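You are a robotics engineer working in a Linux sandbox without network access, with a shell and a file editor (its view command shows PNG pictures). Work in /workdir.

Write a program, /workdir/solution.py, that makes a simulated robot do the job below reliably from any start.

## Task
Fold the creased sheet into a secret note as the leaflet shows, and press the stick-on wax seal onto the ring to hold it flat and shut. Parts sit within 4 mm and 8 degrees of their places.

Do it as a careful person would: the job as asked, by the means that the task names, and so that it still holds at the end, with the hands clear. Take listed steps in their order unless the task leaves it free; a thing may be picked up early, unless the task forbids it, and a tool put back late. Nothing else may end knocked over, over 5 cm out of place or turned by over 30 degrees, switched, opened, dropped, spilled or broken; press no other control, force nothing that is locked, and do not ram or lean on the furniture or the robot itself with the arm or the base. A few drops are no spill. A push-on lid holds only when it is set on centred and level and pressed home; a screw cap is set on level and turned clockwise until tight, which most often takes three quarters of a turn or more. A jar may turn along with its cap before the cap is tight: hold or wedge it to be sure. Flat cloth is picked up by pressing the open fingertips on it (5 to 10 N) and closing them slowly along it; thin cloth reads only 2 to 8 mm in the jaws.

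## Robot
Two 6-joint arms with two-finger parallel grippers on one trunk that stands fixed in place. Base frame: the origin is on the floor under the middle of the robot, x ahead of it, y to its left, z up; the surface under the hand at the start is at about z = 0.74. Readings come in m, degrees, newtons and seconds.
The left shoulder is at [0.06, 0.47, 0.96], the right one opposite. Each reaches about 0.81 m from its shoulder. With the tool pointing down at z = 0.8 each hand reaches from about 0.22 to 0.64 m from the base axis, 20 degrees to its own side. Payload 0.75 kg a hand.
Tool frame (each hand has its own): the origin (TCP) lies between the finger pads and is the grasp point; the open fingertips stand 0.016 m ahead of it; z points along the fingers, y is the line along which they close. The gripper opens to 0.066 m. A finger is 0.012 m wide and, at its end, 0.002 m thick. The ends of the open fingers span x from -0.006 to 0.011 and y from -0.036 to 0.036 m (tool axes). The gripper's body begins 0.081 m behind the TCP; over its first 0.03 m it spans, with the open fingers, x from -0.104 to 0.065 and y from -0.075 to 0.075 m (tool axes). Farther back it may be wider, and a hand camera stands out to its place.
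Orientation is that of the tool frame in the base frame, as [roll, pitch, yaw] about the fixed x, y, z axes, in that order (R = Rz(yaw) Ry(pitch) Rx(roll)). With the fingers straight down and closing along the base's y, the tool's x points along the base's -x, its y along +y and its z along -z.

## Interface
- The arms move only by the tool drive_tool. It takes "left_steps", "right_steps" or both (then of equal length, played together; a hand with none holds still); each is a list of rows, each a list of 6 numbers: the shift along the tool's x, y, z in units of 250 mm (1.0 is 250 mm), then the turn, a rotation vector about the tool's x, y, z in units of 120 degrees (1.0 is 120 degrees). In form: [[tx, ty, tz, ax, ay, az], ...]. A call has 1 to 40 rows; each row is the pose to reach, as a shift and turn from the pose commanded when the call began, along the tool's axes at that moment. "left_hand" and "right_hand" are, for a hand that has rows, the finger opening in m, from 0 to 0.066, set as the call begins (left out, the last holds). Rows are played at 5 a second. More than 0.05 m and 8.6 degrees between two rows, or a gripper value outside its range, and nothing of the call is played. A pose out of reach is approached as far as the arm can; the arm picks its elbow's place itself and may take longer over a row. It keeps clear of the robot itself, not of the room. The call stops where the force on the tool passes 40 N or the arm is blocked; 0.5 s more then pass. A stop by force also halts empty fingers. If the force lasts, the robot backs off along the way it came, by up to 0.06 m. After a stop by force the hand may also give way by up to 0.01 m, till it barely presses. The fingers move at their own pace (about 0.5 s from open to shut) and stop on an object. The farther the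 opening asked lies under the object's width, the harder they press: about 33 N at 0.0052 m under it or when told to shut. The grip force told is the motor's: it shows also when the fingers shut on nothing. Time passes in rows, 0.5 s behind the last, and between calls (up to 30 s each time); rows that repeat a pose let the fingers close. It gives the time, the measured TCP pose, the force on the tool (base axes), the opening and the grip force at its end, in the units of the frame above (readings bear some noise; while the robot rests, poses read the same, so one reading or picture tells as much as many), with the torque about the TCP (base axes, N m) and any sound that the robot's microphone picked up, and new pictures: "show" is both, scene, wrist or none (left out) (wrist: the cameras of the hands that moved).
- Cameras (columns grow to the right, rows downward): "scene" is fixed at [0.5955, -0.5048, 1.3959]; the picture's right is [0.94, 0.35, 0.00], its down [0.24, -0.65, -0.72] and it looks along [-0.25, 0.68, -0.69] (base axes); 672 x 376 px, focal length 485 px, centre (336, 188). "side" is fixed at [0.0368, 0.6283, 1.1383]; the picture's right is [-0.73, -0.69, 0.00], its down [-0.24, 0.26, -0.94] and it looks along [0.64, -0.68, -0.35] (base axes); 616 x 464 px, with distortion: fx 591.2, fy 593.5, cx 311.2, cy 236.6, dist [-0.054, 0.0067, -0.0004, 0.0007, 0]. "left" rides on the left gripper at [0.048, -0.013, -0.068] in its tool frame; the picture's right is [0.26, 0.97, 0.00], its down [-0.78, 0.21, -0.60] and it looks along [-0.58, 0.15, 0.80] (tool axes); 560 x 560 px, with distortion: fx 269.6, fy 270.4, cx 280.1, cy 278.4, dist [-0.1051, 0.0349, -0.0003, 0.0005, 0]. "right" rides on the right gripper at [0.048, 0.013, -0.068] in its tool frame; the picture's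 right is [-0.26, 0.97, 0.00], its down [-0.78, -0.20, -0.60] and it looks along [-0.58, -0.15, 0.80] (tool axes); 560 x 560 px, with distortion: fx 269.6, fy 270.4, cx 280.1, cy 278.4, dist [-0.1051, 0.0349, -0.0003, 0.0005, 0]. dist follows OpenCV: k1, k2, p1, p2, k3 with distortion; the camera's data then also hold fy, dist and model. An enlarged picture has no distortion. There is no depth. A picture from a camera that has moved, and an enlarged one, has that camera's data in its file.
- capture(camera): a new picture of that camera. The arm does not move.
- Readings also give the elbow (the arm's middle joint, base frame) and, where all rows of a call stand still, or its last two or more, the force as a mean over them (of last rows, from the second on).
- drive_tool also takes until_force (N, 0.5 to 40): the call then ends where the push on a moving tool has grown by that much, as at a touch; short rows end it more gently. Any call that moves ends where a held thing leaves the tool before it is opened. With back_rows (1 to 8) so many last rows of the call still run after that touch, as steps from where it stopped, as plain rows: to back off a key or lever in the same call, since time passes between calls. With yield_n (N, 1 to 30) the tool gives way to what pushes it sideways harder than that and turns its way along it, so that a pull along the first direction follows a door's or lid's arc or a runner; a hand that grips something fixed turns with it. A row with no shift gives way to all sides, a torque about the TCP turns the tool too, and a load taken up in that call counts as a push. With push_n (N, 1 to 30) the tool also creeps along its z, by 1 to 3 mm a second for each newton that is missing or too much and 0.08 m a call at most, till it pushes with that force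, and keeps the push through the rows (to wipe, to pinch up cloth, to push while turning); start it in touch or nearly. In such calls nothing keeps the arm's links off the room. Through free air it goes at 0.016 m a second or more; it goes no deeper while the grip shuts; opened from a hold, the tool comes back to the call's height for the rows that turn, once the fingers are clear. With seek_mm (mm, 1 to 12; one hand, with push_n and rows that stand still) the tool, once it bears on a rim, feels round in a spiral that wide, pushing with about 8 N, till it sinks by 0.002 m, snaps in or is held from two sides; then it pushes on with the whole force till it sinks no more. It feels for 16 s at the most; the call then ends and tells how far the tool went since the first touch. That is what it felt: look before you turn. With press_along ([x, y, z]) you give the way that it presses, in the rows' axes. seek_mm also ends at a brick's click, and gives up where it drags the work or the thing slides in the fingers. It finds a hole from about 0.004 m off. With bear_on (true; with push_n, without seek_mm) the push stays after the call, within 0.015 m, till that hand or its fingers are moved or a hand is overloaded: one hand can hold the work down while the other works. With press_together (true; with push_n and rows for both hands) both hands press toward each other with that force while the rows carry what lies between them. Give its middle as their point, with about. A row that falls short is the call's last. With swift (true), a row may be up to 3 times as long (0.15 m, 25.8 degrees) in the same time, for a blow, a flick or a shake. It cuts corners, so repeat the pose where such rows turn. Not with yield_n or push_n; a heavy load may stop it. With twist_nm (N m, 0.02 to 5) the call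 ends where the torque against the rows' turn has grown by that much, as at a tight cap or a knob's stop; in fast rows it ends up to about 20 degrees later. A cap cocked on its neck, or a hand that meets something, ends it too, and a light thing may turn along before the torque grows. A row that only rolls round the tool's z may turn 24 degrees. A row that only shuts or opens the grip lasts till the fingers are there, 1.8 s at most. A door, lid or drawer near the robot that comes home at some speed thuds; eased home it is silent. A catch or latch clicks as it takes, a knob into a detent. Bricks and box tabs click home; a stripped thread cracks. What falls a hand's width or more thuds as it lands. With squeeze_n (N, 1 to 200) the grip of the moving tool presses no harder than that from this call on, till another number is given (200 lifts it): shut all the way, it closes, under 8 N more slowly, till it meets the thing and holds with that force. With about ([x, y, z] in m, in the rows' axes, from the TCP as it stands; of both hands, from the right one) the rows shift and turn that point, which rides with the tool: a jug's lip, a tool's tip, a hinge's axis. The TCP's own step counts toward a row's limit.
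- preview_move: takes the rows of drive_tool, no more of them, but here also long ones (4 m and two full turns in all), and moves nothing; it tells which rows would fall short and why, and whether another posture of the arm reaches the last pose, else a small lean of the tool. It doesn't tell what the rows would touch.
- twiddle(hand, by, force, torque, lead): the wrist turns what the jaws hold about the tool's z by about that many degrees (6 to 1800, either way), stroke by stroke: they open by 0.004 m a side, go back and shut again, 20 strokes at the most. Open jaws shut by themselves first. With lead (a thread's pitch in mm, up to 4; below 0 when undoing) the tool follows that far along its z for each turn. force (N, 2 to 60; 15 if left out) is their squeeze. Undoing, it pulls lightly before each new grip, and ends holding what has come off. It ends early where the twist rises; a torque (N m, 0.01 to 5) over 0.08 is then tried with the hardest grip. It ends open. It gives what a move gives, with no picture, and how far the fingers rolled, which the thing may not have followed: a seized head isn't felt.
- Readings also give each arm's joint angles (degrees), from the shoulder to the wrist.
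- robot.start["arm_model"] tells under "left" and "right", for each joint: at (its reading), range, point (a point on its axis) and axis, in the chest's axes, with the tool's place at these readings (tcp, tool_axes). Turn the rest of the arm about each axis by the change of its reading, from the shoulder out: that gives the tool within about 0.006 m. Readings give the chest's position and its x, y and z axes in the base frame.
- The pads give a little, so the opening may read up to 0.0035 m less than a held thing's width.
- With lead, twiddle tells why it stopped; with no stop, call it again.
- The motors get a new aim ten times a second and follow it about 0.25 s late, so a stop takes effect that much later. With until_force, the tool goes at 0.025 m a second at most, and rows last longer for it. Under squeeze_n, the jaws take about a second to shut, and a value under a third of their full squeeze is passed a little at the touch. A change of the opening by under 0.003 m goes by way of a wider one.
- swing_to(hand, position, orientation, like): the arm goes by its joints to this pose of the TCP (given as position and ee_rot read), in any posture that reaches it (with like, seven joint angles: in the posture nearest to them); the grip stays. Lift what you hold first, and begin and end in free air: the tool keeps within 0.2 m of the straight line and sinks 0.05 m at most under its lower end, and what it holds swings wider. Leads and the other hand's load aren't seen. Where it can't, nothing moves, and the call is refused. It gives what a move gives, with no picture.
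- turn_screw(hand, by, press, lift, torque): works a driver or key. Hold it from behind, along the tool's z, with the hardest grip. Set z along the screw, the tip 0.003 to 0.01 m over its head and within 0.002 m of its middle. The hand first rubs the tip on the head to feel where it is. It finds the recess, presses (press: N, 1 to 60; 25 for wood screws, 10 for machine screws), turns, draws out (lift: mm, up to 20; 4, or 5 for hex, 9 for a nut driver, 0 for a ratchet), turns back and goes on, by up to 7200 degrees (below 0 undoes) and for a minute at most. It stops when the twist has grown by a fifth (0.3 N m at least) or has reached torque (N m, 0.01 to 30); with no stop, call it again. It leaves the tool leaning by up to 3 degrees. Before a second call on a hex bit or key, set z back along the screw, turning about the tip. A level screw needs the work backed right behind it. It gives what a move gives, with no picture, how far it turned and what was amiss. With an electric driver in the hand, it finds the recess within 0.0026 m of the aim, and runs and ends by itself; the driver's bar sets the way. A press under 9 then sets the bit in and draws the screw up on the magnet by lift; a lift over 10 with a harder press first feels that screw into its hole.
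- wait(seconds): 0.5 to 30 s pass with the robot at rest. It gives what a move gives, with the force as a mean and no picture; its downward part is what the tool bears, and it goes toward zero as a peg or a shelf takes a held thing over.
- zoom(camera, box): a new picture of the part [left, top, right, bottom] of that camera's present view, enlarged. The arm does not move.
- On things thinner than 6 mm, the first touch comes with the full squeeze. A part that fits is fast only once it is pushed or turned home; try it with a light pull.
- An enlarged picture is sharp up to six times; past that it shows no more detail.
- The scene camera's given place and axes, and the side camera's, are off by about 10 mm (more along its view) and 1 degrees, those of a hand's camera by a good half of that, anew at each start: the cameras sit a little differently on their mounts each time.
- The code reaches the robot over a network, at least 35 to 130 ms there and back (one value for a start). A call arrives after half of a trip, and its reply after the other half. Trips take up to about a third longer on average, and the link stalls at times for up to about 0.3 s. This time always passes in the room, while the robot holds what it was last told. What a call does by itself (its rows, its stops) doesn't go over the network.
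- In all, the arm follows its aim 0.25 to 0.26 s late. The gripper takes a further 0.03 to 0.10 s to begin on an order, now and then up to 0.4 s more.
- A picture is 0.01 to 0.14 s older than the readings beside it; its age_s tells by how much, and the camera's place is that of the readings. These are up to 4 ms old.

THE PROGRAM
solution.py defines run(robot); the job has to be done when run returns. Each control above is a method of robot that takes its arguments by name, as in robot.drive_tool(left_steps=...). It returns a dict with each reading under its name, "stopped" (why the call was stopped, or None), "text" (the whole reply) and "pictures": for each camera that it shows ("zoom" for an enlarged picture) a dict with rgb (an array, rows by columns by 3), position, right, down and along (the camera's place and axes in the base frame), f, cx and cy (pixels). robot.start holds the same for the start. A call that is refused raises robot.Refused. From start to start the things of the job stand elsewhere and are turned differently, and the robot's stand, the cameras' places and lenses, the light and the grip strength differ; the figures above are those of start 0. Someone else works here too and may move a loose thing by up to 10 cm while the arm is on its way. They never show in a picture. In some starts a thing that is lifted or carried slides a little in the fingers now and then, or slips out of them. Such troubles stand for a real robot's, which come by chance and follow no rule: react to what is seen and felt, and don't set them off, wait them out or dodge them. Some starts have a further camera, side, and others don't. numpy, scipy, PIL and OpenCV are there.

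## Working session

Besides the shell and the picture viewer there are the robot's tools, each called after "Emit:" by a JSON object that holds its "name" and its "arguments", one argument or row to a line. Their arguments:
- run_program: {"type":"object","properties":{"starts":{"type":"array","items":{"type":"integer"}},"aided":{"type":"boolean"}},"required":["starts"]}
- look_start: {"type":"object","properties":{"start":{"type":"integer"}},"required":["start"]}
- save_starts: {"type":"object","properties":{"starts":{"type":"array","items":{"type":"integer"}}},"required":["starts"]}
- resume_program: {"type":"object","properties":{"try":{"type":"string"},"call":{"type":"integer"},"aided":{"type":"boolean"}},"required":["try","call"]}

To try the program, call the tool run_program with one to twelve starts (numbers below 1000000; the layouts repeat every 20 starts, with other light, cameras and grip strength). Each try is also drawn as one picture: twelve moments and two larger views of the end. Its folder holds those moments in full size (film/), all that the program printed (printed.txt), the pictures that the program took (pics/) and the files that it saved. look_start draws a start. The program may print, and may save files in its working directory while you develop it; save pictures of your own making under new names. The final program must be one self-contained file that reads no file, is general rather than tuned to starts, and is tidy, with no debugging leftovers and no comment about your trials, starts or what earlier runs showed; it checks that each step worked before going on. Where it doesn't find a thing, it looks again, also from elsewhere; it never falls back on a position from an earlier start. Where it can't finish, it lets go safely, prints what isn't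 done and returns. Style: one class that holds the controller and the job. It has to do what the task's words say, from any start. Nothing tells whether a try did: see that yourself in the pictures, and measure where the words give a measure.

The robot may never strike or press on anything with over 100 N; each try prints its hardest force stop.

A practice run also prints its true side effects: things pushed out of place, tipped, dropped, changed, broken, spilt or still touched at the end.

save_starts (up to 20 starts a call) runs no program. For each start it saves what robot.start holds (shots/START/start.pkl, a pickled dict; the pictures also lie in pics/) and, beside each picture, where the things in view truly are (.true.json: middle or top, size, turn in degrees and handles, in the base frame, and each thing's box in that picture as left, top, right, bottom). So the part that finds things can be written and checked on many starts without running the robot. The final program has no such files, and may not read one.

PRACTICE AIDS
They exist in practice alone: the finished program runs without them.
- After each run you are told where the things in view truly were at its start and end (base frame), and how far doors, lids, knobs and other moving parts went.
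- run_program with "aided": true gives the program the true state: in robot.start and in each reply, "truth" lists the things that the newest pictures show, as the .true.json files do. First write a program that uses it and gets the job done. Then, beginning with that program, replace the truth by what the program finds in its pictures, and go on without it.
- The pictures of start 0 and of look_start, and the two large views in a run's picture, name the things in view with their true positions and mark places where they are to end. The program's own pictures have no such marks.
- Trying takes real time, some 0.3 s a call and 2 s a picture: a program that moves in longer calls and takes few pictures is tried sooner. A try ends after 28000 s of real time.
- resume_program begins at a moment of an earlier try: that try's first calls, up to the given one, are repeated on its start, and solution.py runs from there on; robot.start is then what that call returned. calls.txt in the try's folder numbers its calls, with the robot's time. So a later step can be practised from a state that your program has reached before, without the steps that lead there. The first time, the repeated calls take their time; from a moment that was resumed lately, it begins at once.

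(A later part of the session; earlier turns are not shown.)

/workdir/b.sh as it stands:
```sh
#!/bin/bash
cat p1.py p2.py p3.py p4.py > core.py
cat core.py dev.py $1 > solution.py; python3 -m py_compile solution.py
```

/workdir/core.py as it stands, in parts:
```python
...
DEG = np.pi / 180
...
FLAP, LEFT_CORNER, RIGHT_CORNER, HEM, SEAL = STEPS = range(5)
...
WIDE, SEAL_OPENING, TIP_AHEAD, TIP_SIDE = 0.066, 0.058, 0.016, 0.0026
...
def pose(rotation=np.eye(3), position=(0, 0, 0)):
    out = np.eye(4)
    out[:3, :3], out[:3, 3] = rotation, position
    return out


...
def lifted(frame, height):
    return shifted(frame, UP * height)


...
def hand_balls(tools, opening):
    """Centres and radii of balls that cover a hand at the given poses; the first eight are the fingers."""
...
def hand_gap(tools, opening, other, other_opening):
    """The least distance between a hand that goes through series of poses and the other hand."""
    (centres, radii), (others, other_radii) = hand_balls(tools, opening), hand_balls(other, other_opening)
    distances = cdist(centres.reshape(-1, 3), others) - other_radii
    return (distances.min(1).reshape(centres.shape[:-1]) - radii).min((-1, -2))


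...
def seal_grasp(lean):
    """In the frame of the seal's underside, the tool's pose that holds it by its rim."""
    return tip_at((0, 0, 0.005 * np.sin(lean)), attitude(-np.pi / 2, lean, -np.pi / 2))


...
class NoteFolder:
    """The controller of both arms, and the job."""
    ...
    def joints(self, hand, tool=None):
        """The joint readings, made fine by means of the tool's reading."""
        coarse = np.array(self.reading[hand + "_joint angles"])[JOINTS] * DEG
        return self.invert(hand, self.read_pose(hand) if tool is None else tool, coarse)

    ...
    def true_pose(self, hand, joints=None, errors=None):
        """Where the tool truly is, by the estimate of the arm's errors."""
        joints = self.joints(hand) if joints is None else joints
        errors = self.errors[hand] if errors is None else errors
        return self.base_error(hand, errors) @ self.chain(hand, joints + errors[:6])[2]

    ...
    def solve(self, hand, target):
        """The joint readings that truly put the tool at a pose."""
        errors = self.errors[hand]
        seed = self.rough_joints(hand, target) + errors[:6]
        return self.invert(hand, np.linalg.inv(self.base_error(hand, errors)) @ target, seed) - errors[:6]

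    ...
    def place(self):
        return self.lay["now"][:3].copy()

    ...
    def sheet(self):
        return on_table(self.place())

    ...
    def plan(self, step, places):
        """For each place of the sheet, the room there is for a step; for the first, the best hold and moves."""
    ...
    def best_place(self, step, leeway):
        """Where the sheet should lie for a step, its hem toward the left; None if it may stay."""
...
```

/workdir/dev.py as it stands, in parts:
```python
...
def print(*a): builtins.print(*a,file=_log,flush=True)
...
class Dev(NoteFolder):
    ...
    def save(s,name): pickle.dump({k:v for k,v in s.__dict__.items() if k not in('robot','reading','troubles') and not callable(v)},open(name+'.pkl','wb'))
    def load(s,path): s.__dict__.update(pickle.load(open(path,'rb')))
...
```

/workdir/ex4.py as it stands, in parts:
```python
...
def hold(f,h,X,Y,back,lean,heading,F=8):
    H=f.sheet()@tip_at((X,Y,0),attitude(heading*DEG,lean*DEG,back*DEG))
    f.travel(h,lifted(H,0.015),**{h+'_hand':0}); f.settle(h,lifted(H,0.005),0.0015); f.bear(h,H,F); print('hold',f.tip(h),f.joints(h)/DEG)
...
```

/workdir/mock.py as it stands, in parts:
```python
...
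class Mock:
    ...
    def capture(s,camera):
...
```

```bash
cd /workdir && sed -n 62,79p runs/058_start208/log.txt | cut -c1-220; grep -E " (79[0-9]|80[0-9]|81[0-2])\.[0-9] s" runs/058_start208/calls.txt; grep -l "does not get" runs/0[45]*/log.txt | head -20
```

```text
t774 drag [350.   18.   -3.6] | T 177 162 162 171 (352 38 -3)
t778 locate 141/0 E [170. 164. 164. 170.] [353.  41.  -3.] | T 177 162 162 171 (352 38 -3)
  confirm left 97/1 sur 7 d [-0.9  0.8 -0.1]
t788 bring 4 margin 12.8 | T 180 180 180 180 (354 39 -3)
  confirm right 156/7 sur 14 d [-3.5 -0.4 -0.1]
t795 find_seal [ 416.9 -133.6  -61.2] z785 holder [ 444.9 -118.2] | TS [0.417, -0.134, 0.787] -61.0 0 
!! t808 settle RuntimeError('the right hand does not get to its place') | T 180 180 180 180 (358 42 -3) []
  views [('131/0', [174.0, 162.0, 162.0, 171.0]), ('110/6', [174.0, 163.0, 163.0, 171.0]), ('118/4', [174.0, 163.0, 163.0, 171.0])]
  new lay, surprise 433 118/4 E [173. 162. 162. 170.] [352.  56.  -2.] | T 177 162 162 171 (352 55 -2)
t842 locate 118/4 E [172. 164. 164. 171.] [354.  56.  -2.] | T 177 162 162 171 (352 55 -2)
  confirm left 121/0 sur 4 d [-0.   0.1  0. ]
t862 drag [350.   18.   -2.2] | T 177 162 162 171 (356 20 -1)
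t866 locate 141/0 E [172. 164. 164. 170.] [356.  22.  -1.] | T 177 162 162 171 (356 20 -1)
  confirm left 70/1 sur 4 d [-0.4  0.4 -0. ]
t876 bring 4 margin 19.1 | T 180 180 180 180 (355 21 -1)
  confirm right 156/6 sur 7 d [-0.8 -1.6  0. ]
t882 find_seal [ 416.7 -133.7  -61.4] z785 holder [ 444.8 -118.3] | TS [0.417, -0.134, 0.787] -61.0 0 
t901 pick_seal [ 416.5 -132.8  -61.2] w 0.0447 | TS [0.417, -0.134, 0.806] -61.0 0 
392 792.7 s drive_tool
393 792.7 s capture
394 795.2 s drive_tool
395 795.3 s capture
396 798.6 s drive_tool
397 798.6 s capture
398 800.5 s drive_tool
399 800.5 s capture
400 801.7 s drive_tool
401 801.8 s capture
402 802.6 s drive_tool
403 803.6 s drive_tool
404 804.5 s drive_tool
405 805.5 s drive_tool
406 806.5 s drive_tool
407 807.5 s drive_tool
408 808.5 s drive_tool
409 810.3 s drive_tool
410 811.1 s swing_to
runs/044_start79/log.txt
runs/045_start95/log.txt
runs/045_start96/log.txt
runs/045_start97/log.txt
runs/058_start208/log.txt
```

```bash
cd /workdir && cat > ex12.py <<'E'

def run(robot):
    print(robot.start['text'])
    for c in ('scene','right','left'): robot.capture(camera=c)
    print(robot.wait(seconds=1)['text'])
E
./b.sh ex12.py
```

```text
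(no output)
```

Emit:
{"name": "resume_program", "arguments": {
  "try": "058_start208",
  "call": 407,
  "aided": true
}}

```text
start 208: the program ran to its end; ended at 809 s after 4 calls; force stops 0; side effects: wj note hem is still touched; picture: runs/059_start208/film.png
truly, at the start (base frame, m): creased sheet middle [0.427, 0.132, 0.74], turned -112.0 degrees; stick-on wax seal middle [0.417, -0.134, 0.787], turned -61.0 degrees; creased sheet left corner middle [0.384, 0.276, 0.751], turned to -16.0 degrees (shut -180.0, open 0.0); seal holder middle [0.444, -0.119, 0.762], turned -61.0 degrees; creased sheet front flap middle [0.357, 0.16, 0.75], turned to 17.9 degrees (shut 180.0, open 0.0); grooved post middle [0.315, -0.315, 0.785], turned 0.0 degrees; grooved post middle [0.38, -0.315, 0.785], turned 180.0 degrees; creased sheet right corner middle [0.297, 0.058, 0.751], turned to -16.0 degrees (shut -180.0, open 0.0); creased sheet hem middle [0.494, 0.106, 0.749], turned to 20.0 degrees (shut 180.0, open 0.0); leaflet middle [0.674, 0.102, 0.873], turned -83.0 degrees; grooved post middle [0.315, -0.38, 0.785], turned -90.0 degrees; grooved post middle [0.38, -0.38, 0.785], turned -90.0 degrees; post box roof middle [0.51, -0.345, 0.765], turned -90.0 degrees
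truly, at the end (base frame, m): creased sheet middle [0.358, 0.042, 0.74], turned -3.0 degrees; stick-on wax seal middle [0.417, -0.134, 0.787], turned -61.0 degrees; creased sheet right corner middle [0.453, 0.017, 0.741], turned to -179.8 degrees (shut -180.0, open 0.0); seal holder middle [0.444, -0.119, 0.762], turned -61.0 degrees; creased sheet hem middle [0.359, 0.061, 0.742], turned to 180.1 degrees (shut 180.0, open 0.0); creased sheet front flap middle [0.357, 0.027, 0.74], turned to 180.1 degrees (shut 180.0, open 0.0); grooved post middle [0.38, -0.315, 0.785], turned 180.0 degrees; creased sheet left corner middle [0.262, 0.026, 0.741], turned to -179.8 degrees (shut -180.0, open 0.0); grooved post middle [0.315, -0.315, 0.785], turned 0.0 degrees; leaflet middle [0.674, 0.102, 0.873], turned -83.0 degrees; post box roof middle [0.51, -0.345, 0.765], turned -90.0 degrees; grooved post middle [0.38, -0.38, 0.785], turned -90.0 degrees
truly, parts that move: creased sheet left corner turns from -180 (shut) to 0 (open) degrees: -16 at the start, -180.1 to -16 on the way, -179.8 at the end; creased sheet front flap turns from 180 (shut) to 0 (open) degrees: 17.9 at the start, 17.9 to 180.1 on the way, 180.1 at the end; creased sheet right corner turns from -180 (shut) to 0 (open) degrees: -16 at the start, -180.1 to -15.9 on the way, -179.8 at the end; creased sheet hem turns from 180 (shut) to 0 (open) degrees: 20 at the start, 20 to 180.1 on the way, 180.1 at the end
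```

```bash
cd /workdir && cut -c1-250 runs/059_start208/log.txt | head -24; cd runs/059_start208/pics && python3 -c "
from PIL import Image
import glob
n=sorted(glob.glob('*.png'))[-3:]; print(n)
ims=[Image.open(k).convert('RGB') for k in n]
W=sum(i.width for i in ims); o=Image.new('RGB',(W,560)); x=0
for i in ims: o.paste(i,(x,0)); x+=i.width
o.save('/tmp/m.png')"
```

```text
t: 807.5
left_position: [0.4503, 0.0603, 0.7589]
left_ee_rot: [-160.3, -12.0, 173.7]
left_contact_force: [-0.9, -1.5, 15.8]
left_torque: [-0.14, 0.12, 0.01]
left_gripper_width: 0.0
left_grasp_force: 24.8
left_joint angles: [38.5, 57.8, 0.0, 57.1, 25.2, 66.4, 23.7]
left_elbow: [0.2852, 0.2923, 1.0675]
right_position: [0.4215, -0.1313, 0.8119]
right_ee_rot: [-177.7, 0.1, -150.3]
right_contact_force: [1.4, 1.1, -5.2]
right_torque: [-0.2, 0.12, -0.01]
right_gripper_width: 0.058
right_grasp_force: 0.1
right_joint angles: [44.0, 38.8, 0.0, 80.1, -2.5, 61.6, 15.5]
right_elbow: [0.227, -0.3043, 1.1572]
right joints allow a turn about the tool's z of: [160.0, -190.0]
chest position: [0.0, 0.0002, 0.9598]
chest axes: [[1.0, 0.0, 0.0003], [0.0, 1.0, 0.0], [-0.0003, 0.0, 1.0]]
t: 809.2
left_position: [0.4505, 0.0605, 0.7589]
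left_ee_rot: [-160.3, -12.0, 173.7]
left_contact_force: [-1.1, -0.5, 16.5]
['459_scene.png', '460_right.png', '461_left.png']
```

View /tmp/m.png

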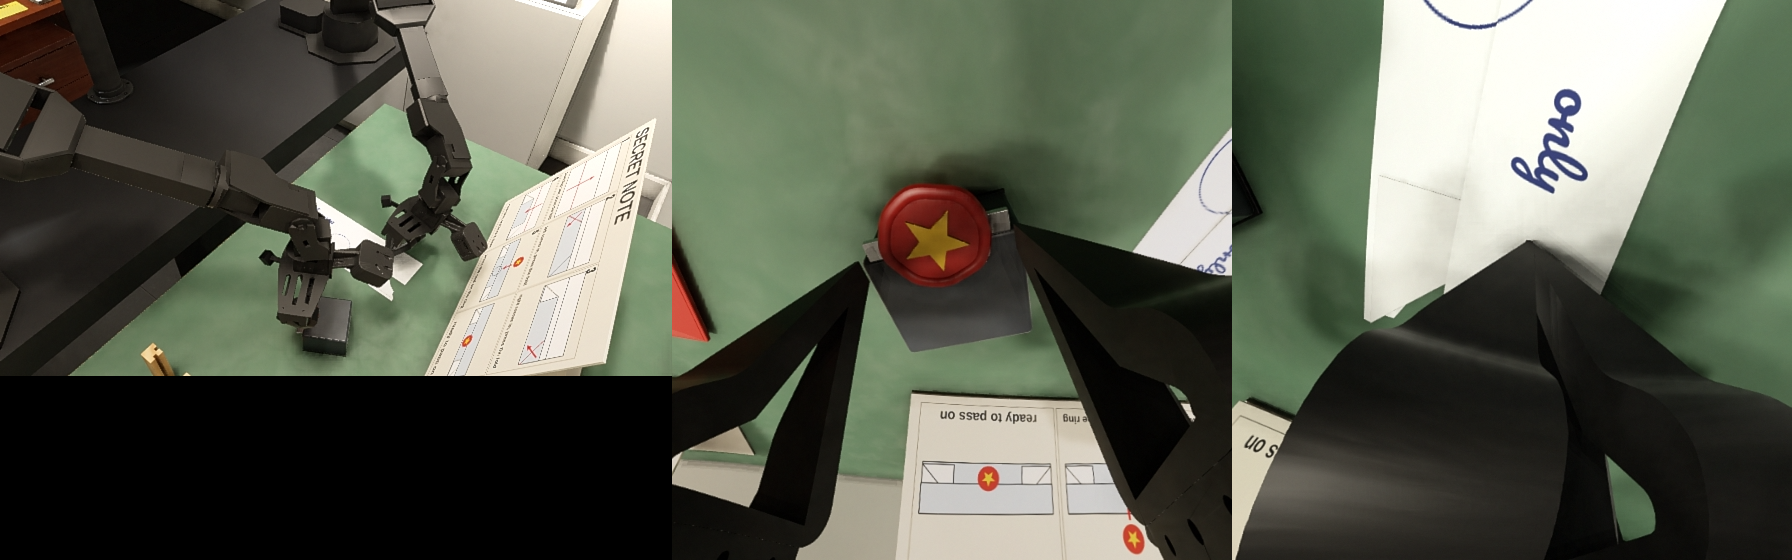

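```bash
cd /workdir && cat > t40.py <<'E'
import pickle,glob,re,numpy as np
from core import *
def P(p,r): return pose(Rotation.from_euler('xyz',r,degrees=True).as_matrix(),p)
L=P([0.4503,0.0603,0.7589],[-160.3,-12.0,173.7]); R=P([0.4215,-0.1313,0.8119],[-177.7,0.1,-150.3])
print('gap read',hand_gap(R[None],0.058,L,0))
(c,r),(d,s)=hand_balls(R,0.058),hand_balls(L,0)
D=cdist(c,d)-r[:,None]-s; i,j=np.unravel_index(D.argmin(),D.shape); print(i,j,c[i],d[j])
class Rb: Refused=Exception
rows=[]
for f in sorted(glob.glob('runs/05[0-8]_*/seal_*.pkl')):
    k=int(f.split('/')[1][9:]); 
    if f!=sorted(glob.glob(f.rsplit('/',1)[0]+'/seal_*.pkl'),key=lambda n:int(n.split('_')[-1][:-4]))[0]: continue
    Rb.start=pickle.load(open(f'shots/{k%20}/start.pkl','rb')); n=NoteFolder(Rb); n.__dict__.update(pickle.load(open(f,'rb')))
    for it in range(3):
        g=n.best_place(SEAL,0.001*it)
        if g is None: break
        n.lay['now'][:3]=g
    m,(hold,*mv)=n.plan(SEAL,[n.place()])
    H=n.sheet()@hold[1]
    gaps=[hand_gap(np.array([lifted(n.seal@seal_grasp(l*DEG),h) for h in (0,0.03,0.09)]),SEAL_OPENING,H,0) for l in (0,12,24)]
    print(k,k%20,'margin %.0f'%(m[0]*1e3),'pick gap',(np.array(gaps)*1e3).round(),(H[:2,3]*1e3).round(),(n.seal[:2,3]*1e3).round())
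E
python3 t40.py
```

```text
gap read 0.0818355752499126
21 8 [ 0.49115688 -0.08630148  0.92595285] [0.46981536 0.03285438 0.86432717]
100 0 margin 20 pick gap [ 93. 100. 108.] [454.  50.] [ 507. -147.]
101 1 margin 14 pick gap [231. 217. 204.] [255.  54.] [ 393. -222.]
102 2 margin 20 pick gap [51. 48. 50.] [466.  48.] [407. -99.]
104 4 margin 20 pick gap [59. 51. 47.] [457.  33.] [ 452. -132.]
105 5 margin 20 pick gap [84. 85. 88.] [467.  44.] [ 383. -130.]
106 6 margin 18 pick gap [131. 141. 151.] [436.  41.] [ 442. -175.]
109 9 margin 19 pick gap [168. 165. 163.] [272.  32.] [ 433. -180.]
110 10 margin 20 pick gap [60. 44. 32.] [305. -11.] [ 360. -182.]
113 13 margin 20 pick gap [62. 74. 87.] [458.  30.] [ 366. -110.]
114 14 margin 20 pick gap [ 80.  91. 104.] [456.  40.] [ 374. -128.]
115 15 margin 20 pick gap [107. 119. 133.] [454.  49.] [ 388. -153.]
116 16 margin 11 pick gap [154. 153. 153.] [444. -19.] [ 317. -231.]
120 0 margin 20 pick gap [ 92. 100. 110.] [466.  51.] [ 507. -147.]
123 3 margin 20 pick gap [142. 171. 200.] [456.  39.] [ 282. -177.]
125 5 margin 20 pick gap [84. 85. 89.] [468.  43.] [ 382. -132.]
127 7 margin 20 pick gap [171. 152. 134.] [305. -13.] [ 497. -184.]
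128 8 margin 20 pick gap [ 78.  93. 111.] [456.  42.] [ 418. -132.]
131 11 margin 20 pick gap [119. 124. 132.] [467.  45.] [ 518. -180.]
132 12 margin 20 pick gap [193. 207. 221.] [480.  40.] [ 340. -222.]
135 15 margin 20 pick gap [119. 132. 145.] [464.  56.] [ 388. -154.]
136 16 margin 12 pick gap [137. 137. 138.] [445. -39.] [ 318. -232.]
137 17 margin 20 pick gap [105. 113. 123.] [455.  47.] [ 440. -168.]
138 18 margin 20 pick gap [74. 87. 98.] [431.  62.] [ 473. -103.]
139 19 margin 20 pick gap [60. 55. 54.] [450.  60.] [423. -73.]
141 1 margin 14 pick gap [172. 175. 180.] [462.  53.] [ 393. -222.]
144 4 margin 20 pick gap [67. 61. 58.] [457.  47.] [ 446. -127.]
146 6 margin 18 pick gap [132. 141. 150.] [432.  42.] [ 443. -175.]
154 14 margin 20 pick gap [ 82.  93. 105.] [456.  42.] [ 374. -128.]
155 15 margin 20 pick gap [117. 131. 144.] [464.  56.] [ 388. -153.]
156 16 margin 10 pick gap [186. 183. 182.] [443.  17.] [ 318. -232.]
176 16 margin 11 pick gap [136. 135. 137.] [445. -41.] [ 319. -231.]
196 16 margin 11 pick gap [153. 152. 152.] [444. -19.] [ 318. -231.]
202 2 margin 20 pick gap [51. 48. 50.] [467.  47.] [ 407. -100.]
203 3 margin 20 pick gap [151. 180. 210.] [468.  42.] [ 282. -177.]
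208 8 margin 20 pick gap [ 70.  87. 108.] [469.  35.] [ 418. -133.]
212 12 margin 20 pick gap [197. 210. 224.] [480.  41.] [ 339. -224.]
215 15 margin 20 pick gap [ 98. 111. 125.] [456.  38.] [ 388. -154.]
216 16 margin 13 pick gap [145. 131. 119.] [250. -25.] [ 317. -232.]
218 18 margin 20 pick gap [56. 68. 81.] [455.  59.] [ 472. -103.]
219 19 margin 20 pick gap [64. 59. 57.] [448.  64.] [422. -73.]
208 8 margin 20 pick gap [ 70.  87. 107.] [469.  35.] [ 419. -132.]
```

```bash
cd /workdir && cat runs/058_start208/marks.txt | tail -4; cat > t41.py <<'E'
import pickle,glob,re,json,numpy as np
from core import *
np.set_printoptions(precision=2,suppress=True,linewidth=170)
class Rb: Refused=Exception
Rb.start=pickle.load(open('shots/8/start.pkl','rb')); n=NoteFolder(Rb)
for f in sorted(glob.glob('runs/058_start208/seal_*.pkl')+glob.glob('runs/058_start208/rec_842.pkl')):
    n.__dict__.update(pickle.load(open(f,'rb')))
    n.reading=dict(Rb.start); n.reading.update({'right_position':[0.4215, -0.1313, 0.8119],'right_ee_rot':[-177.7, 0.1, -150.3],'right_joint angles':[44.0, 38.8, 0.0, 80.1, -2.5, 61.6, 15.5]})
    T=n.true_pose('right'); tg=lifted(n.seal@seal_grasp(0),0.01)
    print(f,T[:3,3]*1e3,tg[:3,3]*1e3,'dq',(n.solve('right',tg)-n.joints('right'))/DEG); print('  lag',n.lag['right'][1]/DEG,n.lag['right'][-1]/DEG)
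E
python3 t41.py; ls runs/058_start208/pics | sed -n '/^4[3-6]/p' | grep png | tr '\n' ' '
```

```text
MARK seal_750 750.2
MARK seal_842 842.2
MARK seal_942 941.7
MARK seal_1059 1058.8
runs/058_start208/rec_842.pkl [ 420.29 -130.16  812.06] [ 419.17 -131.26  811.  ] dq [-0.07 -0.11  0.43  0.17 -0.22  0.19]
  lag [-0.18 -1.1  -0.61 -0.15 -0.23 -0.14] [0.22 0.89 0.5  0.21 0.03 0.2 ]
runs/058_start208/seal_1059.pkl [ 419.72 -130.54  812.23] [355.76  27.26 767.3 ] dq [ 15.83  22.65 -35.05   0.43  12.62 -44.33]
  lag [-0.12 -0.86 -0.43 -0.02 -0.07 -0.14] [ 0.28  0.96  0.25 -0.03  0.03  0.2 ]
runs/058_start208/seal_750.pkl [ 421.66 -129.92  812.05] [ 420.92 -130.55  811.  ] dq [-0.04 -0.01  0.26  0.13 -0.16  0.12]
  lag [-0.12 -1.08 -0.34 -0.19 -0.21  0.05] [ 0.23  0.97  0.5  -0.08 -0.04  0.2 ]
runs/058_start208/seal_842.pkl [ 420.28 -130.16  812.06] [ 419.17 -131.26  811.  ] dq [-0.07 -0.1   0.43  0.17 -0.22  0.19]
  lag [-0.18 -1.1  -0.61 -0.15 -0.23 -0.14] [0.22 0.89 0.5  0.21 0.03 0.2 ]
runs/058_start208/seal_942.pkl [ 419.87 -130.51  812.13] [ 405.33 -104.94  836.09] dq [ 3.33  0.2  -5.46 -0.16  6.77 -8.44]
  lag [-0.16 -0.89 -0.42 -0.12 -0.21 -0.09] [0.2  0.9  0.46 0.21 0.02 0.2 ]
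433_left.png 435_left.png 443_right.png 445_right.png 447_right.png 449_right.png 451_right.png 468_left.png 
```

```bash
cd /workdir && ./b.sh && cp core.py solution.py && cmp core.py old/v058/core.py
```

```text
(no output)
```

Emit:
{"name": "run_program", "arguments": {
  "starts": [1020,1021,1022,1023,1024,1025,1026,1027,1028,1029]
}}

```text
start 1020: the program ran to its end; ended at 506 s after 246 calls; force stops 0; side effects: wj note is still touched; wj note flap is still touched; picture: runs/060_start1020/film.png
truly, at the start (base frame, m): creased sheet middle [0.486, 0.108, 0.74], turned 97.0 degrees; stick-on wax seal middle [0.503, -0.147, 0.787], turned -65.0 degrees; creased sheet hem middle [0.414, 0.099, 0.749], turned to 19.9 degrees (shut 180.0, open 0.0); grooved post middle [0.315, -0.365, 0.785], turned 0.0 degrees; grooved post middle [0.38, -0.365, 0.785], turned 180.0 degrees; seal holder middle [0.531, -0.133, 0.762], turned -65.0 degrees; creased sheet front flap middle [0.561, 0.117, 0.75], turned to 17.8 degrees (shut 180.0, open 0.0); creased sheet right corner middle [0.563, 0.236, 0.751], turned to -16.0 degrees (shut -180.0, open 0.0); grooved post middle [0.315, -0.43, 0.785], turned -90.0 degrees; grooved post middle [0.38, -0.43, 0.785], turned -90.0 degrees; creased sheet left corner middle [0.592, 0.003, 0.751], turned to -16.0 degrees (shut -180.0, open 0.0); post box roof middle [0.51, -0.395, 0.765], turned -90.0 degrees
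truly, at the end (base frame, m): creased sheet middle [0.416, 0.039, 0.74], turned 2.0 degrees; stick-on wax seal middle [0.503, -0.147, 0.787], turned -65.0 degrees; creased sheet left corner middle [0.32, 0.015, 0.746], turned to -162.3 degrees (shut -180.0, open 0.0); creased sheet front flap middle [0.416, 0.024, 0.741], turned to 180.1 degrees (shut 180.0, open 0.0); creased sheet right corner middle [0.533, 0.045, 0.745], turned to -16.0 degrees (shut -180.0, open 0.0); creased sheet hem middle [0.413, 0.11, 0.749], turned to 19.6 degrees (shut 180.0, open 0.0); seal holder middle [0.531, -0.133, 0.762], turned -65.0 degrees; leaflet middle [0.728, 0.113, 0.873], turned -86.0 degrees; grooved post middle [0.38, -0.365, 0.785], turned 180.0 degrees; grooved post middle [0.315, -0.365, 0.785], turned 0.0 degrees; post box roof middle [0.51, -0.395, 0.765], turned -90.0 degrees; grooved post middle [0.38, -0.43, 0.785], turned -90.0 degrees
truly, parts that move: creased sheet hem turns from 180 (shut) to 0 (open) degrees: 19.9 at the start, 19.4 to 19.9 on the way, 19.6 at the end; creased sheet front flap turns from 180 (shut) to 0 (open) degrees: 17.8 at the start, 16.9 to 180.1 on the way, 180.1 at the end; creased sheet right corner turns from -180 (shut) to 0 (open) degrees: -16 at the start, -16 to -16 on the way, -16 at the end; creased sheet left corner turns from -180 (shut) to 0 (open) degrees: -16 at the start, -180.1 to -16 on the way, -162.3 at the end
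Not done: left corner, right corner, hem, seal (the left hand was stopped: out of reach).
The hands may not be clear (the left hand was stopped: out of reach).

start 1021: the program ran to its end; ended at 1048 s after 521 calls; force stops 0; side effects: none; picture: runs/060_start1021/film.png
truly, at the start (base frame, m): creased sheet middle [0.404, 0.055, 0.74], turned -58.0 degrees; stick-on wax seal middle [0.388, -0.222, 0.787], turned -105.0 degrees; creased sheet left corner middle [0.263, 0.105, 0.751], turned to -16.0 degrees (shut -180.0, open 0.0); creased sheet front flap middle [0.34, 0.015, 0.75], turned to 17.8 degrees (shut 180.0, open 0.0); creased sheet hem middle [0.465, 0.093, 0.749], turned to 19.9 degrees (shut 180.0, open 0.0); creased sheet right corner middle [0.388, -0.094, 0.751], turned to -16.0 degrees (shut -180.0, open 0.0); seal holder middle [0.418, -0.23, 0.762], turned -105.0 degrees; grooved post middle [0.33, -0.465, 0.785], turned 180.0 degrees; grooved post middle [0.265, -0.465, 0.785], turned 0.0 degrees; leaflet middle [0.681, -0.048, 0.873], turned -98.0 degrees; grooved post middle [0.33, -0.53, 0.785], turned -90.0 degrees; grooved post middle [0.265, -0.53, 0.785], turned -90.0 degrees
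truly, at the end (base frame, m): creased sheet middle [0.343, 0.034, 0.74], turned -3.0 degrees; stick-on wax seal middle [0.342, 0.018, 0.744], turned -2.0 degrees; grooved post middle [0.33, -0.465, 0.785], turned 180.0 degrees; seal holder middle [0.418, -0.231, 0.762], turned -105.0 degrees; grooved post middle [0.265, -0.465, 0.785], turned 0.0 degrees; grooved post middle [0.33, -0.53, 0.785], turned -90.0 degrees; grooved post middle [0.265, -0.53, 0.785], turned -90.0 degrees; post box roof middle [0.46, -0.495, 0.765], turned -90.0 degrees; creased sheet hem middle [0.344, 0.053, 0.742], turned to 180.1 degrees (shut 180.0, open 0.0); creased sheet front flap middle [0.342, 0.02, 0.741], turned to 179.9 degrees (shut 180.0, open 0.0); creased sheet left corner middle [0.247, 0.019, 0.741], turned to -180.0 degrees (shut -180.0, open 0.0); creased sheet right corner middle [0.438, 0.01, 0.741], turned to -180.0 degrees (shut -180.0, open 0.0); post box base middle [0.385, -0.67, 0.75], turned -90.0 degrees
truly, parts that move: creased sheet left corner turns from -180 (shut) to 0 (open) degrees: -16 at the start, -180.1 to -15.9 on the way, -180 at the end; creased sheet front flap turns from 180 (shut) to 0 (open) degrees: 17.8 at the start, 17.8 to 180.1 on the way, 179.9 at the end; creased sheet hem turns from 180 (shut) to 0 (open) degrees: 19.9 at the start, 19.2 to 180.1 on the way, 180.1 at the end; creased sheet right corner turns from -180 (shut) to 0 (open) degrees: -16 at the start, -180.1 to -16 on the way, -180 at the end

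start 1022: the program ran to its end; ended at 868 s after 425 calls; force stops 0; side effects: none; picture: runs/060_start1022/film.png
truly, at the start (base frame, m): creased sheet middle [0.408, 0.105, 0.74], turned -143.0 degrees; stick-on wax seal middle [0.411, -0.096, 0.787], turned -121.0 degrees; seal holder middle [0.438, -0.113, 0.762], turned -121.0 degrees; grooved post middle [0.315, -0.315, 0.785], turned 0.0 degrees; grooved post middle [0.38, -0.315, 0.785], turned 180.0 degrees; creased sheet front flap middle [0.363, 0.166, 0.75], turned to 17.8 degrees (shut 180.0, open 0.0); creased sheet right corner middle [0.258, 0.11, 0.751], turned to -16.0 degrees (shut -180.0, open 0.0); creased sheet hem middle [0.451, 0.048, 0.749], turned to 19.9 degrees (shut 180.0, open 0.0); creased sheet left corner middle [0.447, 0.25, 0.751], turned to -16.0 degrees (shut -180.0, open 0.0); grooved post middle [0.315, -0.38, 0.785], turned -90.0 degrees; grooved post middle [0.38, -0.38, 0.785], turned -90.0 degrees; post box roof middle [0.51, -0.345, 0.765], turned -90.0 degrees
truly, at the end (base frame, m): creased sheet middle [0.358, 0.023, 0.74], turned 5.0 degrees; stick-on wax seal middle [0.359, 0.006, 0.744], turned 5.0 degrees; grooved post middle [0.315, -0.315, 0.785], turned 0.0 degrees; grooved post middle [0.38, -0.315, 0.785], turned 180.0 degrees; grooved post middle [0.315, -0.38, 0.785], turned -90.0 degrees; grooved post middle [0.38, -0.38, 0.785], turned -90.0 degrees; post box roof middle [0.51, -0.345, 0.765], turned -90.0 degrees; seal holder middle [0.438, -0.113, 0.762], turned -121.0 degrees; post box base middle [0.435, -0.52, 0.75], turned -90.0 degrees; creased sheet hem middle [0.356, 0.042, 0.742], turned to 180.0 degrees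 (shut 180.0, open 0.0); creased sheet left corner middle [0.264, -0.004, 0.741], turned to -179.8 degrees (shut -180.0, open 0.0); creased sheet front flap middle [0.359, 0.009, 0.741], turned to 180.0 degrees (shut 180.0, open 0.0); creased sheet right corner middle [0.455, 0.011, 0.741], turned to -179.8 degrees (shut -180.0, open 0.0); slotted wall middle [0.328, -0.705, 0.783], turned -90.0 degrees; plywood wall middle [0.366, -0.705, 0.783], turned -90.0 degrees; plywood wall middle [0.404, -0.705, 0.783], turned -90.0 degrees
truly, parts that move: creased sheet front flap turns from 180 (shut) to 0 (open) degrees: 17.8 at the start, 17.8 to 180.1 on the way, 180 at the end; creased sheet right corner turns from -180 (shut) to 0 (open) degrees: -16 at the start, -180.1 to -16 on the way, -179.8 at the end; creased sheet hem turns from 180 (shut) to 0 (open) degrees: 19.9 at the start, 18.4 to 180.1 on the way, 180 at the end; creased sheet left corner turns from -180 (shut) to 0 (open) degrees: -16 at the start, -180.1 to -16 on the way, -179.8 at the end

start 1023: the program ran to its end; ended at 844 s after 406 calls; force stops 0; side effects: none; picture: runs/060_start1023/film.png
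truly, at the start (base frame, m): creased sheet middle [0.438, 0.161, 0.74], turned -94.0 degrees; stick-on wax seal middle [0.276, -0.177, 0.787], turned -64.0 degrees; seal holder middle [0.304, -0.163, 0.762], turned -64.0 degrees; creased sheet right corner middle [0.338, 0.049, 0.751], turned to -16.0 degrees (shut -180.0, open 0.0); creased sheet front flap middle [0.362, 0.166, 0.75], turned to 17.8 degrees (shut 180.0, open 0.0); creased sheet left corner middle [0.352, 0.284, 0.751], turned to -16.0 degrees (shut -180.0, open 0.0); grooved post middle [0.265, -0.365, 0.785], turned 0.0 degrees; grooved post middle [0.33, -0.365, 0.785], turned 180.0 degrees; creased sheet hem middle [0.509, 0.156, 0.749], turned to 19.9 degrees (shut 180.0, open 0.0); grooved post middle [0.265, -0.43, 0.785], turned -90.0 degrees; grooved post middle [0.33, -0.43, 0.785], turned -90.0 degrees; leaflet middle [0.687, -0.059, 0.873], turned -88.0 degrees; post box roof middle [0.46, -0.395, 0.765], turned -90.0 degrees
truly, at the end (base frame, m): creased sheet middle [0.353, 0.03, 0.74], turned 2.0 degrees; stick-on wax seal middle [0.353, 0.013, 0.744], turned 2.0 degrees; grooved post middle [0.33, -0.365, 0.785], turned 180.0 degrees; grooved post middle [0.265, -0.365, 0.785], turned 0.0 degrees; grooved post middle [0.33, -0.43, 0.785], turned -90.0 degrees; grooved post middle [0.265, -0.43, 0.785], turned -90.0 degrees; seal holder middle [0.304, -0.163, 0.762], turned -64.0 degrees; post box roof middle [0.46, -0.395, 0.765], turned -90.0 degrees; post box base middle [0.385, -0.57, 0.75], turned -90.0 degrees; creased sheet hem middle [0.353, 0.049, 0.742], turned to 180.1 degrees (shut 180.0, open 0.0); creased sheet front flap middle [0.354, 0.016, 0.741], turned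 to 179.9 degrees (shut 180.0, open 0.0); creased sheet left corner middle [0.259, 0.007, 0.741], turned to -180.0 degrees (shut -180.0, open 0.0); creased sheet right corner middle [0.45, 0.013, 0.741], turned to -180.0 degrees (shut -180.0, open 0.0)
truly, parts that move: creased sheet right corner turns from -180 (shut) to 0 (open) degrees: -16 at the start, -180.1 to -16 on the way, -180 at the end; creased sheet front flap turns from 180 (shut) to 0 (open) degrees: 17.8 at the start, 17.8 to 180.1 on the way, 179.9 at the end; creased sheet left corner turns from -180 (shut) to 0 (open) degrees: -16 at the start, -180.1 to -16 on the way, -180 at the end; creased sheet hem turns from 180 (shut) to 0 (open) degrees: 19.9 at the start, 19.1 to 180.1 on the way, 180.1 at the end

start 1024: the program ran to its end; ended at 900 s after 458 calls; force stops 0; side effects: none; picture: runs/060_start1024/film.png
truly, at the start (base frame, m): creased sheet middle [0.398, 0.091, 0.74], turned -115.0 degrees; stick-on wax seal middle [0.441, -0.122, 0.787], turned -107.0 degrees; creased sheet left corner middle [0.364, 0.236, 0.751], turned to -16.0 degrees (shut -180.0, open 0.0); creased sheet front flap middle [0.329, 0.123, 0.75], turned to 17.8 degrees (shut 180.0, open 0.0); seal holder middle [0.471, -0.131, 0.762], turned -107.0 degrees; creased sheet right corner middle [0.264, 0.024, 0.751], turned to -16.0 degrees (shut -180.0, open 0.0); creased sheet hem middle [0.463, 0.06, 0.749], turned to 19.9 degrees (shut 180.0, open 0.0); grooved post middle [0.33, -0.415, 0.785], turned -180.0 degrees; grooved post middle [0.265, -0.415, 0.785], turned 0.0 degrees; leaflet middle [0.685, 0.014, 0.873], turned -78.0 degrees; grooved post middle [0.33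, -0.48, 0.785], turned -90.0 degrees
truly, at the end (base frame, m): creased sheet middle [0.331, 0.038, 0.74], turned -3.0 degrees; stick-on wax seal middle [0.329, 0.022, 0.744], turned -3.0 degrees; grooved post middle [0.33, -0.415, 0.785], turned -180.0 degrees; grooved post middle [0.265, -0.415, 0.785], turned 0.0 degrees; grooved post middle [0.33, -0.48, 0.785], turned -90.0 degrees; grooved post middle [0.265, -0.48, 0.785], turned -90.0 degrees; post box roof middle [0.46, -0.445, 0.765], turned -90.0 degrees; seal holder middle [0.471, -0.131, 0.762], turned -107.0 degrees; creased sheet hem middle [0.332, 0.057, 0.742], turned to 180.0 degrees (shut 180.0, open 0.0); creased sheet front flap middle [0.33, 0.023, 0.741], turned to 180.0 degrees (shut 180.0, open 0.0); creased sheet left corner middle [0.234, 0.022, 0.741], turned to -179.8 degrees (shut -180.0, open 0.0); post box base middle [0.385, -0.62, 0.75], turned -90.0 degrees; creased sheet right corner middle [0.426, 0.014, 0.741], turned to -179.8 degrees (shut -180.0, open 0.0)
truly, parts that move: creased sheet left corner turns from -180 (shut) to 0 (open) degrees: -16 at the start, -180.1 to -16 on the way, -179.8 at the end; creased sheet front flap turns from 180 (shut) to 0 (open) degrees: 17.8 at the start, 17.8 to 180.1 on the way, 180 at the end; creased sheet right corner turns from -180 (shut) to 0 (open) degrees: -16 at the start, -180.1 to -16 on the way, -179.8 at the end; creased sheet hem turns from 180 (shut) to 0 (open) degrees: 19.9 at the start, 18.5 to 180.1 on the way, 180 at the end

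start 1025: the program ran to its end; ended at 872 s after 434 calls; force stops 0; side effects: none; picture: runs/060_start1025/film.png
truly, at the start (base frame, m): creased sheet middle [0.427, 0.241, 0.74], turned -71.0 degrees; stick-on wax seal middle [0.382, -0.127, 0.787], turned -119.0 degrees; creased sheet left corner middle [0.301, 0.321, 0.751], turned to -16.0 degrees (shut -180.0, open 0.0); creased sheet front flap middle [0.356, 0.216, 0.75], turned to 17.8 degrees (shut 180.0, open 0.0); creased sheet hem middle [0.495, 0.265, 0.749], turned to 19.9 degrees (shut 180.0, open 0.0); creased sheet right corner middle [0.379, 0.1, 0.751], turned to -16.0 degrees (shut -180.0, open 0.0); seal holder middle [0.409, -0.142, 0.762], turned -119.0 degrees; grooved post middle [0.265, -0.315, 0.785], turned 0.0 degrees; grooved post middle [0.33, -0.315, 0.785], turned 180.0 degrees; leaflet middle [0.668, -0.014, 0.873], turned -99.0 degrees; grooved post middle [0.265, -0.38, 0.785], turned -90.0 degrees; grooved post middle [0.33, -0.38, 0.785], turned -90.0 degrees
truly, at the end (base frame, m): creased sheet middle [0.367, 0.022, 0.74], turned 1.0 degrees; stick-on wax seal middle [0.367, 0.005, 0.744], turned 0.0 degrees; grooved post middle [0.33, -0.315, 0.785], turned 180.0 degrees; grooved post middle [0.265, -0.315, 0.785], turned 0.0 degrees; grooved post middle [0.33, -0.38, 0.785], turned -90.0 degrees; grooved post middle [0.265, -0.38, 0.785], turned -90.0 degrees; post box roof middle [0.46, -0.345, 0.765], turned -90.0 degrees; seal holder middle [0.409, -0.142, 0.762], turned -119.0 degrees; post box base middle [0.385, -0.52, 0.75], turned -90.0 degrees; creased sheet hem middle [0.367, 0.041, 0.742], turned to 180.1 degrees (shut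 180.0, open 0.0); creased sheet front flap middle [0.368, 0.007, 0.741], turned to 179.9 degrees (shut 180.0, open 0.0); creased sheet left corner middle [0.272, 0.001, 0.741], turned to -180.0 degrees (shut -180.0, open 0.0); creased sheet right corner middle [0.463, 0.003, 0.741], turned to -180.0 degrees (shut -180.0, open 0.0); plywood wall middle [0.316, -0.705, 0.783], turned -90.0 degrees; plywood wall middle [0.354, -0.705, 0.783], turned -90.0 degrees; slotted wall middle [0.278, -0.705, 0.783], turned -90.0 degrees
truly, parts that move: creased sheet left corner turns from -180 (shut) to 0 (open) degrees: -16 at the start, -180.1 to -16 on the way, -180 at the end; creased sheet front flap turns from 180 (shut) to 0 (open) degrees: 17.8 at the start, 17.8 to 180.1 on the way, 179.9 at the end; creased sheet hem turns from 180 (shut) to 0 (open) degrees: 19.9 at the start, 19.2 to 180.1 on the way, 180.1 at the end; creased sheet right corner turns from -180 (shut) to 0 (open) degrees: -16 at the start, -180.1 to -16 on the way, -180 at the end

start 1026: the program ran to its end; ended at 896 s after 461 calls; force stops 0; side effects: none; picture: runs/060_start1026/film.png
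truly, at the start (base frame, m): creased sheet middle [0.41, 0.028, 0.74], turned -90.0 degrees; stick-on wax seal middle [0.438, -0.18, 0.787], turned -73.0 degrees; creased sheet left corner middle [0.317, 0.145, 0.751], turned to -16.0 degrees (shut -180.0, open 0.0); creased sheet front flap middle [0.334, 0.028, 0.75], turned to 17.8 degrees (shut 180.0, open 0.0); creased sheet hem middle [0.482, 0.028, 0.749], turned to 19.9 degrees (shut 180.0, open 0.0); creased sheet right corner middle [0.318, -0.089, 0.751], turned to -16.0 degrees (shut -180.0, open 0.0); leaflet middle [0.634, 0.121, 0.873], turned -81.0 degrees; seal holder middle [0.468, -0.171, 0.762], turned -73.0 degrees; grooved post middle [0.265, -0.365, 0.785], turned 0.0 degrees; grooved post middle [0.33, -0.365, 0.785], turned 180.0 degrees; grooved post middle [0.265, -0.43, 0.785], turned -90.0 degrees; grooved post middle [0.33, -0.43, 0.785], turned -90.0 degrees
truly, at the end (base frame, m): creased sheet middle [0.332, 0.003, 0.74], turned 2.0 degrees; stick-on wax seal middle [0.332, -0.015, 0.744], turned 2.0 degrees; grooved post middle [0.33, -0.365, 0.785], turned 180.0 degrees; grooved post middle [0.265, -0.365, 0.785], turned 0.0 degrees; grooved post middle [0.33, -0.43, 0.785], turned -90.0 degrees; grooved post middle [0.265, -0.43, 0.785], turned -90.0 degrees; post box roof middle [0.46, -0.395, 0.765], turned -90.0 degrees; seal holder middle [0.468, -0.171, 0.762], turned -73.0 degrees; post box base middle [0.385, -0.57, 0.75], turned -90.0 degrees; creased sheet hem middle [0.332, 0.022, 0.742], turned to 180.0 degrees (shut 180.0, open 0.0); creased sheet front flap middle [0.333, -0.012, 0.741], turned to 180.0 degrees (shut 180.0, open 0.0); creased sheet left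 corner middle [0.237, -0.02, 0.741], turned to -179.9 degrees (shut -180.0, open 0.0); leaflet middle [0.634, 0.121, 0.873], turned -81.0 degrees; creased sheet right corner middle [0.428, -0.015, 0.741], turned to -179.9 degrees (shut -180.0, open 0.0)
truly, parts that move: creased sheet left corner turns from -180 (shut) to 0 (open) degrees: -16 at the start, -180.1 to -16 on the way, -179.9 at the end; creased sheet front flap turns from 180 (shut) to 0 (open) degrees: 17.8 at the start, 17.8 to 180.1 on the way, 180 at the end; creased sheet hem turns from 180 (shut) to 0 (open) degrees: 19.9 at the start, 17.3 to 180.1 on the way, 180 at the end; creased sheet right corner turns from -180 (shut) to 0 (open) degrees: -16 at the start, -180.1 to -16 on the way, -179.9 at the end

start 1027: the program ran to its end; ended at 882 s after 436 calls; force stops 0; side effects: none; picture: runs/060_start1027/film.png
truly, at the start (base frame, m): creased sheet middle [0.48, 0.078, 0.74], turned 172.0 degrees; stick-on wax seal middle [0.493, -0.181, 0.787], turned -78.0 degrees; creased sheet right corner middle [0.377, 0.187, 0.751], turned to -16.0 degrees (shut -180.0, open 0.0); creased sheet front flap middle [0.491, 0.154, 0.75], turned to 17.8 degrees (shut 180.0, open 0.0); creased sheet hem middle [0.47, 0.008, 0.749], turned to 19.9 degrees (shut 180.0, open 0.0); creased sheet left corner middle [0.61, 0.154, 0.751], turned to -16.0 degrees (shut -180.0, open 0.0); seal holder middle [0.523, -0.175, 0.762], turned -78.0 degrees; grooved post middle [0.365, -0.365, 0.785], turned 0.0 degrees; grooved post middle [0.43, -0.365, 0.785], turned 180.0 degrees; grooved post middle [0.365, -0.43, 0.785], turned -90.0 degrees; grooved post middle [0.43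, -0.43, 0.785], turned -90.0 degrees
truly, at the end (base frame, m): creased sheet middle [0.418, -0.027, 0.74], turned 3.0 degrees; stick-on wax seal middle [0.42, -0.044, 0.744], turned 3.0 degrees; grooved post middle [0.365, -0.365, 0.785], turned 0.0 degrees; grooved post middle [0.43, -0.365, 0.785], turned 180.0 degrees; grooved post middle [0.365, -0.43, 0.785], turned -90.0 degrees; grooved post middle [0.43, -0.43, 0.785], turned -90.0 degrees; seal holder middle [0.523, -0.175, 0.762], turned -78.0 degrees; post box roof middle [0.56, -0.395, 0.765], turned -90.0 degrees; creased sheet left corner middle [0.324, -0.053, 0.741], turned to -179.9 degrees (shut -180.0, open 0.0); creased sheet front flap middle [0.419, -0.042, 0.741], turned to 179.9 degrees (shut 180.0, open 0.0); post box base middle [0.485, -0.57, 0.75], turned -90.0 degrees; creased sheet hem middle [0.417, -0.008, 0.742], turned to 180.0 degrees (shut 180.0, open 0.0); creased sheet right corner middle [0.515, -0.042, 0.741], turned to -179.9 degrees (shut -180.0, open 0.0)
truly, parts that move: creased sheet right corner turns from -180 (shut) to 0 (open) degrees: -16 at the start, -180.1 to -16 on the way, -179.9 at the end; creased sheet front flap turns from 180 (shut) to 0 (open) degrees: 17.8 at the start, 17.8 to 180.1 on the way, 179.9 at the end; creased sheet hem turns from 180 (shut) to 0 (open) degrees: 19.9 at the start, 19 to 180.1 on the way, 180 at the end; creased sheet left corner turns from -180 (shut) to 0 (open) degrees: -16 at the start, -180.1 to -16 on the way, -179.9 at the end

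start 1028: the program ran to its end; ended at 883 s after 452 calls; force stops 0; side effects: none; picture: runs/060_start1028/film.png
truly, at the start (base frame, m): creased sheet middle [0.427, 0.132, 0.74], turned -112.0 degrees; stick-on wax seal middle [0.417, -0.134, 0.787], turned -61.0 degrees; creased sheet left corner middle [0.384, 0.276, 0.751], turned to -16.0 degrees (shut -180.0, open 0.0); creased sheet front flap middle [0.357, 0.16, 0.75], turned to 17.9 degrees (shut 180.0, open 0.0); seal holder middle [0.444, -0.119, 0.762], turned -61.0 degrees; creased sheet right corner middle [0.297, 0.058, 0.751], turned to -16.0 degrees (shut -180.0, open 0.0); creased sheet hem middle [0.494, 0.106, 0.749], turned to 20.0 degrees (shut 180.0, open 0.0); grooved post middle [0.315, -0.315, 0.785], turned 0.0 degrees; grooved post middle [0.38, -0.315, 0.785], turned 180.0 degrees; grooved post middle [0.315, -0.38, 0.785], turned -90.0 degrees; grooved post middle [0.38, -0.38, 0.785], turned -90.0 degrees; leaflet middle [0.674, 0.102, 0.873], turned -83.0 degrees; post box roof middle [0.51, -0.345, 0.765], turned -90.0 degrees
truly, at the end (base frame, m): creased sheet middle [0.34, 0.044, 0.74], turned -2.0 degrees; stick-on wax seal middle [0.338, 0.025, 0.744], turned -3.0 degrees; grooved post middle [0.315, -0.315, 0.785], turned 0.0 degrees; grooved post middle [0.38, -0.315, 0.785], turned 180.0 degrees; grooved post middle [0.315, -0.38, 0.785], turned -90.0 degrees; grooved post middle [0.38, -0.38, 0.785], turned -90.0 degrees; post box roof middle [0.51, -0.345, 0.765], turned -90.0 degrees; seal holder middle [0.445, -0.118, 0.762], turned -62.0 degrees; post box base middle [0.435, -0.52, 0.75], turned -90.0 degrees; creased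 sheet hem middle [0.34, 0.063, 0.742], turned to 180.0 degrees (shut 180.0, open 0.0); creased sheet front flap middle [0.339, 0.029, 0.741], turned to 180.0 degrees (shut 180.0, open 0.0); creased sheet left corner middle [0.243, 0.028, 0.741], turned to -179.8 degrees (shut -180.0, open 0.0); creased sheet right corner middle [0.434, 0.02, 0.741], turned to -179.8 degrees (shut -180.0, open 0.0); leaflet middle [0.674, 0.102, 0.873], turned -83.0 degrees; slotted wall middle [0.328, -0.705, 0.783], turned -90.0 degrees; plywood wall middle [0.366, -0.705, 0.783], turned -90.0 degrees
truly, parts that move: creased sheet left corner turns from -180 (shut) to 0 (open) degrees: -16 at the start, -180.1 to -16 on the way, -179.8 at the end; creased sheet front flap turns from 180 (shut) to 0 (open) degrees: 17.9 at the start, 17.9 to 180.1 on the way, 180 at the end; creased sheet right corner turns from -180 (shut) to 0 (open) degrees: -16 at the start, -180.1 to -16 on the way, -179.8 at the end; creased sheet hem turns from 180 (shut) to 0 (open) degrees: 20 at the start, 20 to 180.1 on the way, 180 at the end

start 1029: the program ran to its end; ended at 886 s after 444 calls; force stops 0; side effects: none; picture: runs/060_start1029/film.png
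truly, at the start (base frame, m): creased sheet middle [0.424, 0.106, 0.74], turned -24.0 degrees; stick-on wax seal middle [0.434, -0.175, 0.787], turned -71.0 degrees; creased sheet left corner middle [0.278, 0.07, 0.751], turned to -16.0 degrees (shut -180.0, open 0.0); creased sheet front flap middle [0.392, 0.037, 0.75], turned to 17.8 degrees (shut 180.0, open 0.0); creased sheet hem middle [0.453, 0.171, 0.749], turned to 19.9 degrees (shut 180.0, open 0.0); creased sheet right corner middle [0.492, -0.027, 0.751], turned to -16.0 degrees (shut -180.0, open 0.0); seal holder middle [0.464, -0.165, 0.762], turned -71.0 degrees; grooved post middle [0.365, -0.365, 0.785], turned 0.0 degrees; grooved post middle [0.43, -0.365, 0.785], turned -180.0 degrees
truly, at the end (base frame, m): creased sheet middle [0.405, -0.011, 0.74], turned -7.0 degrees; stick-on wax seal middle [0.403, -0.026, 0.744], turned -6.0 degrees; grooved post middle [0.365, -0.365, 0.785], turned 0.0 degrees; grooved post middle [0.43, -0.365, 0.785], turned -180.0 degrees; grooved post middle [0.365, -0.43, 0.785], turned -90.0 degrees; grooved post middle [0.43, -0.43, 0.785], turned -90.0 degrees; seal holder middle [0.464, -0.165, 0.762], turned -71.0 degrees; post box roof middle [0.56, -0.395, 0.765], turned -90.0 degrees; creased sheet left corner middle [0.307, -0.02, 0.741], turned to -180.0 degrees (shut -180.0, open 0.0); creased sheet front flap middle [0.403, -0.026, 0.741], turned to 179.9 degrees (shut 180.0, open 0.0); post box base middle [0.485, -0.57, 0.75], turned -90.0 degrees; creased sheet right corner middle [0.497, -0.043, 0.741], turned to -180.0 degrees (shut -180.0, open 0.0); creased sheet hem middle [0.407, 0.007, 0.742], turned to 180.1 degrees (shut 180.0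, open 0.0)
truly, parts that move: creased sheet left corner turns from -180 (shut) to 0 (open) degrees: -16 at the start, -180.1 to -16 on the way, -180 at the end; creased sheet front flap turns from 180 (shut) to 0 (open) degrees: 17.8 at the start, 17.8 to 180.1 on the way, 179.9 at the end; creased sheet hem turns from 180 (shut) to 0 (open) degrees: 19.9 at the start, 13.7 to 180.1 on the way, 180.1 at the end; creased sheet right corner turns from -180 (shut) to 0 (open) degrees: -16 at the start, -180.1 to -16 on the way, -180 at the end
```

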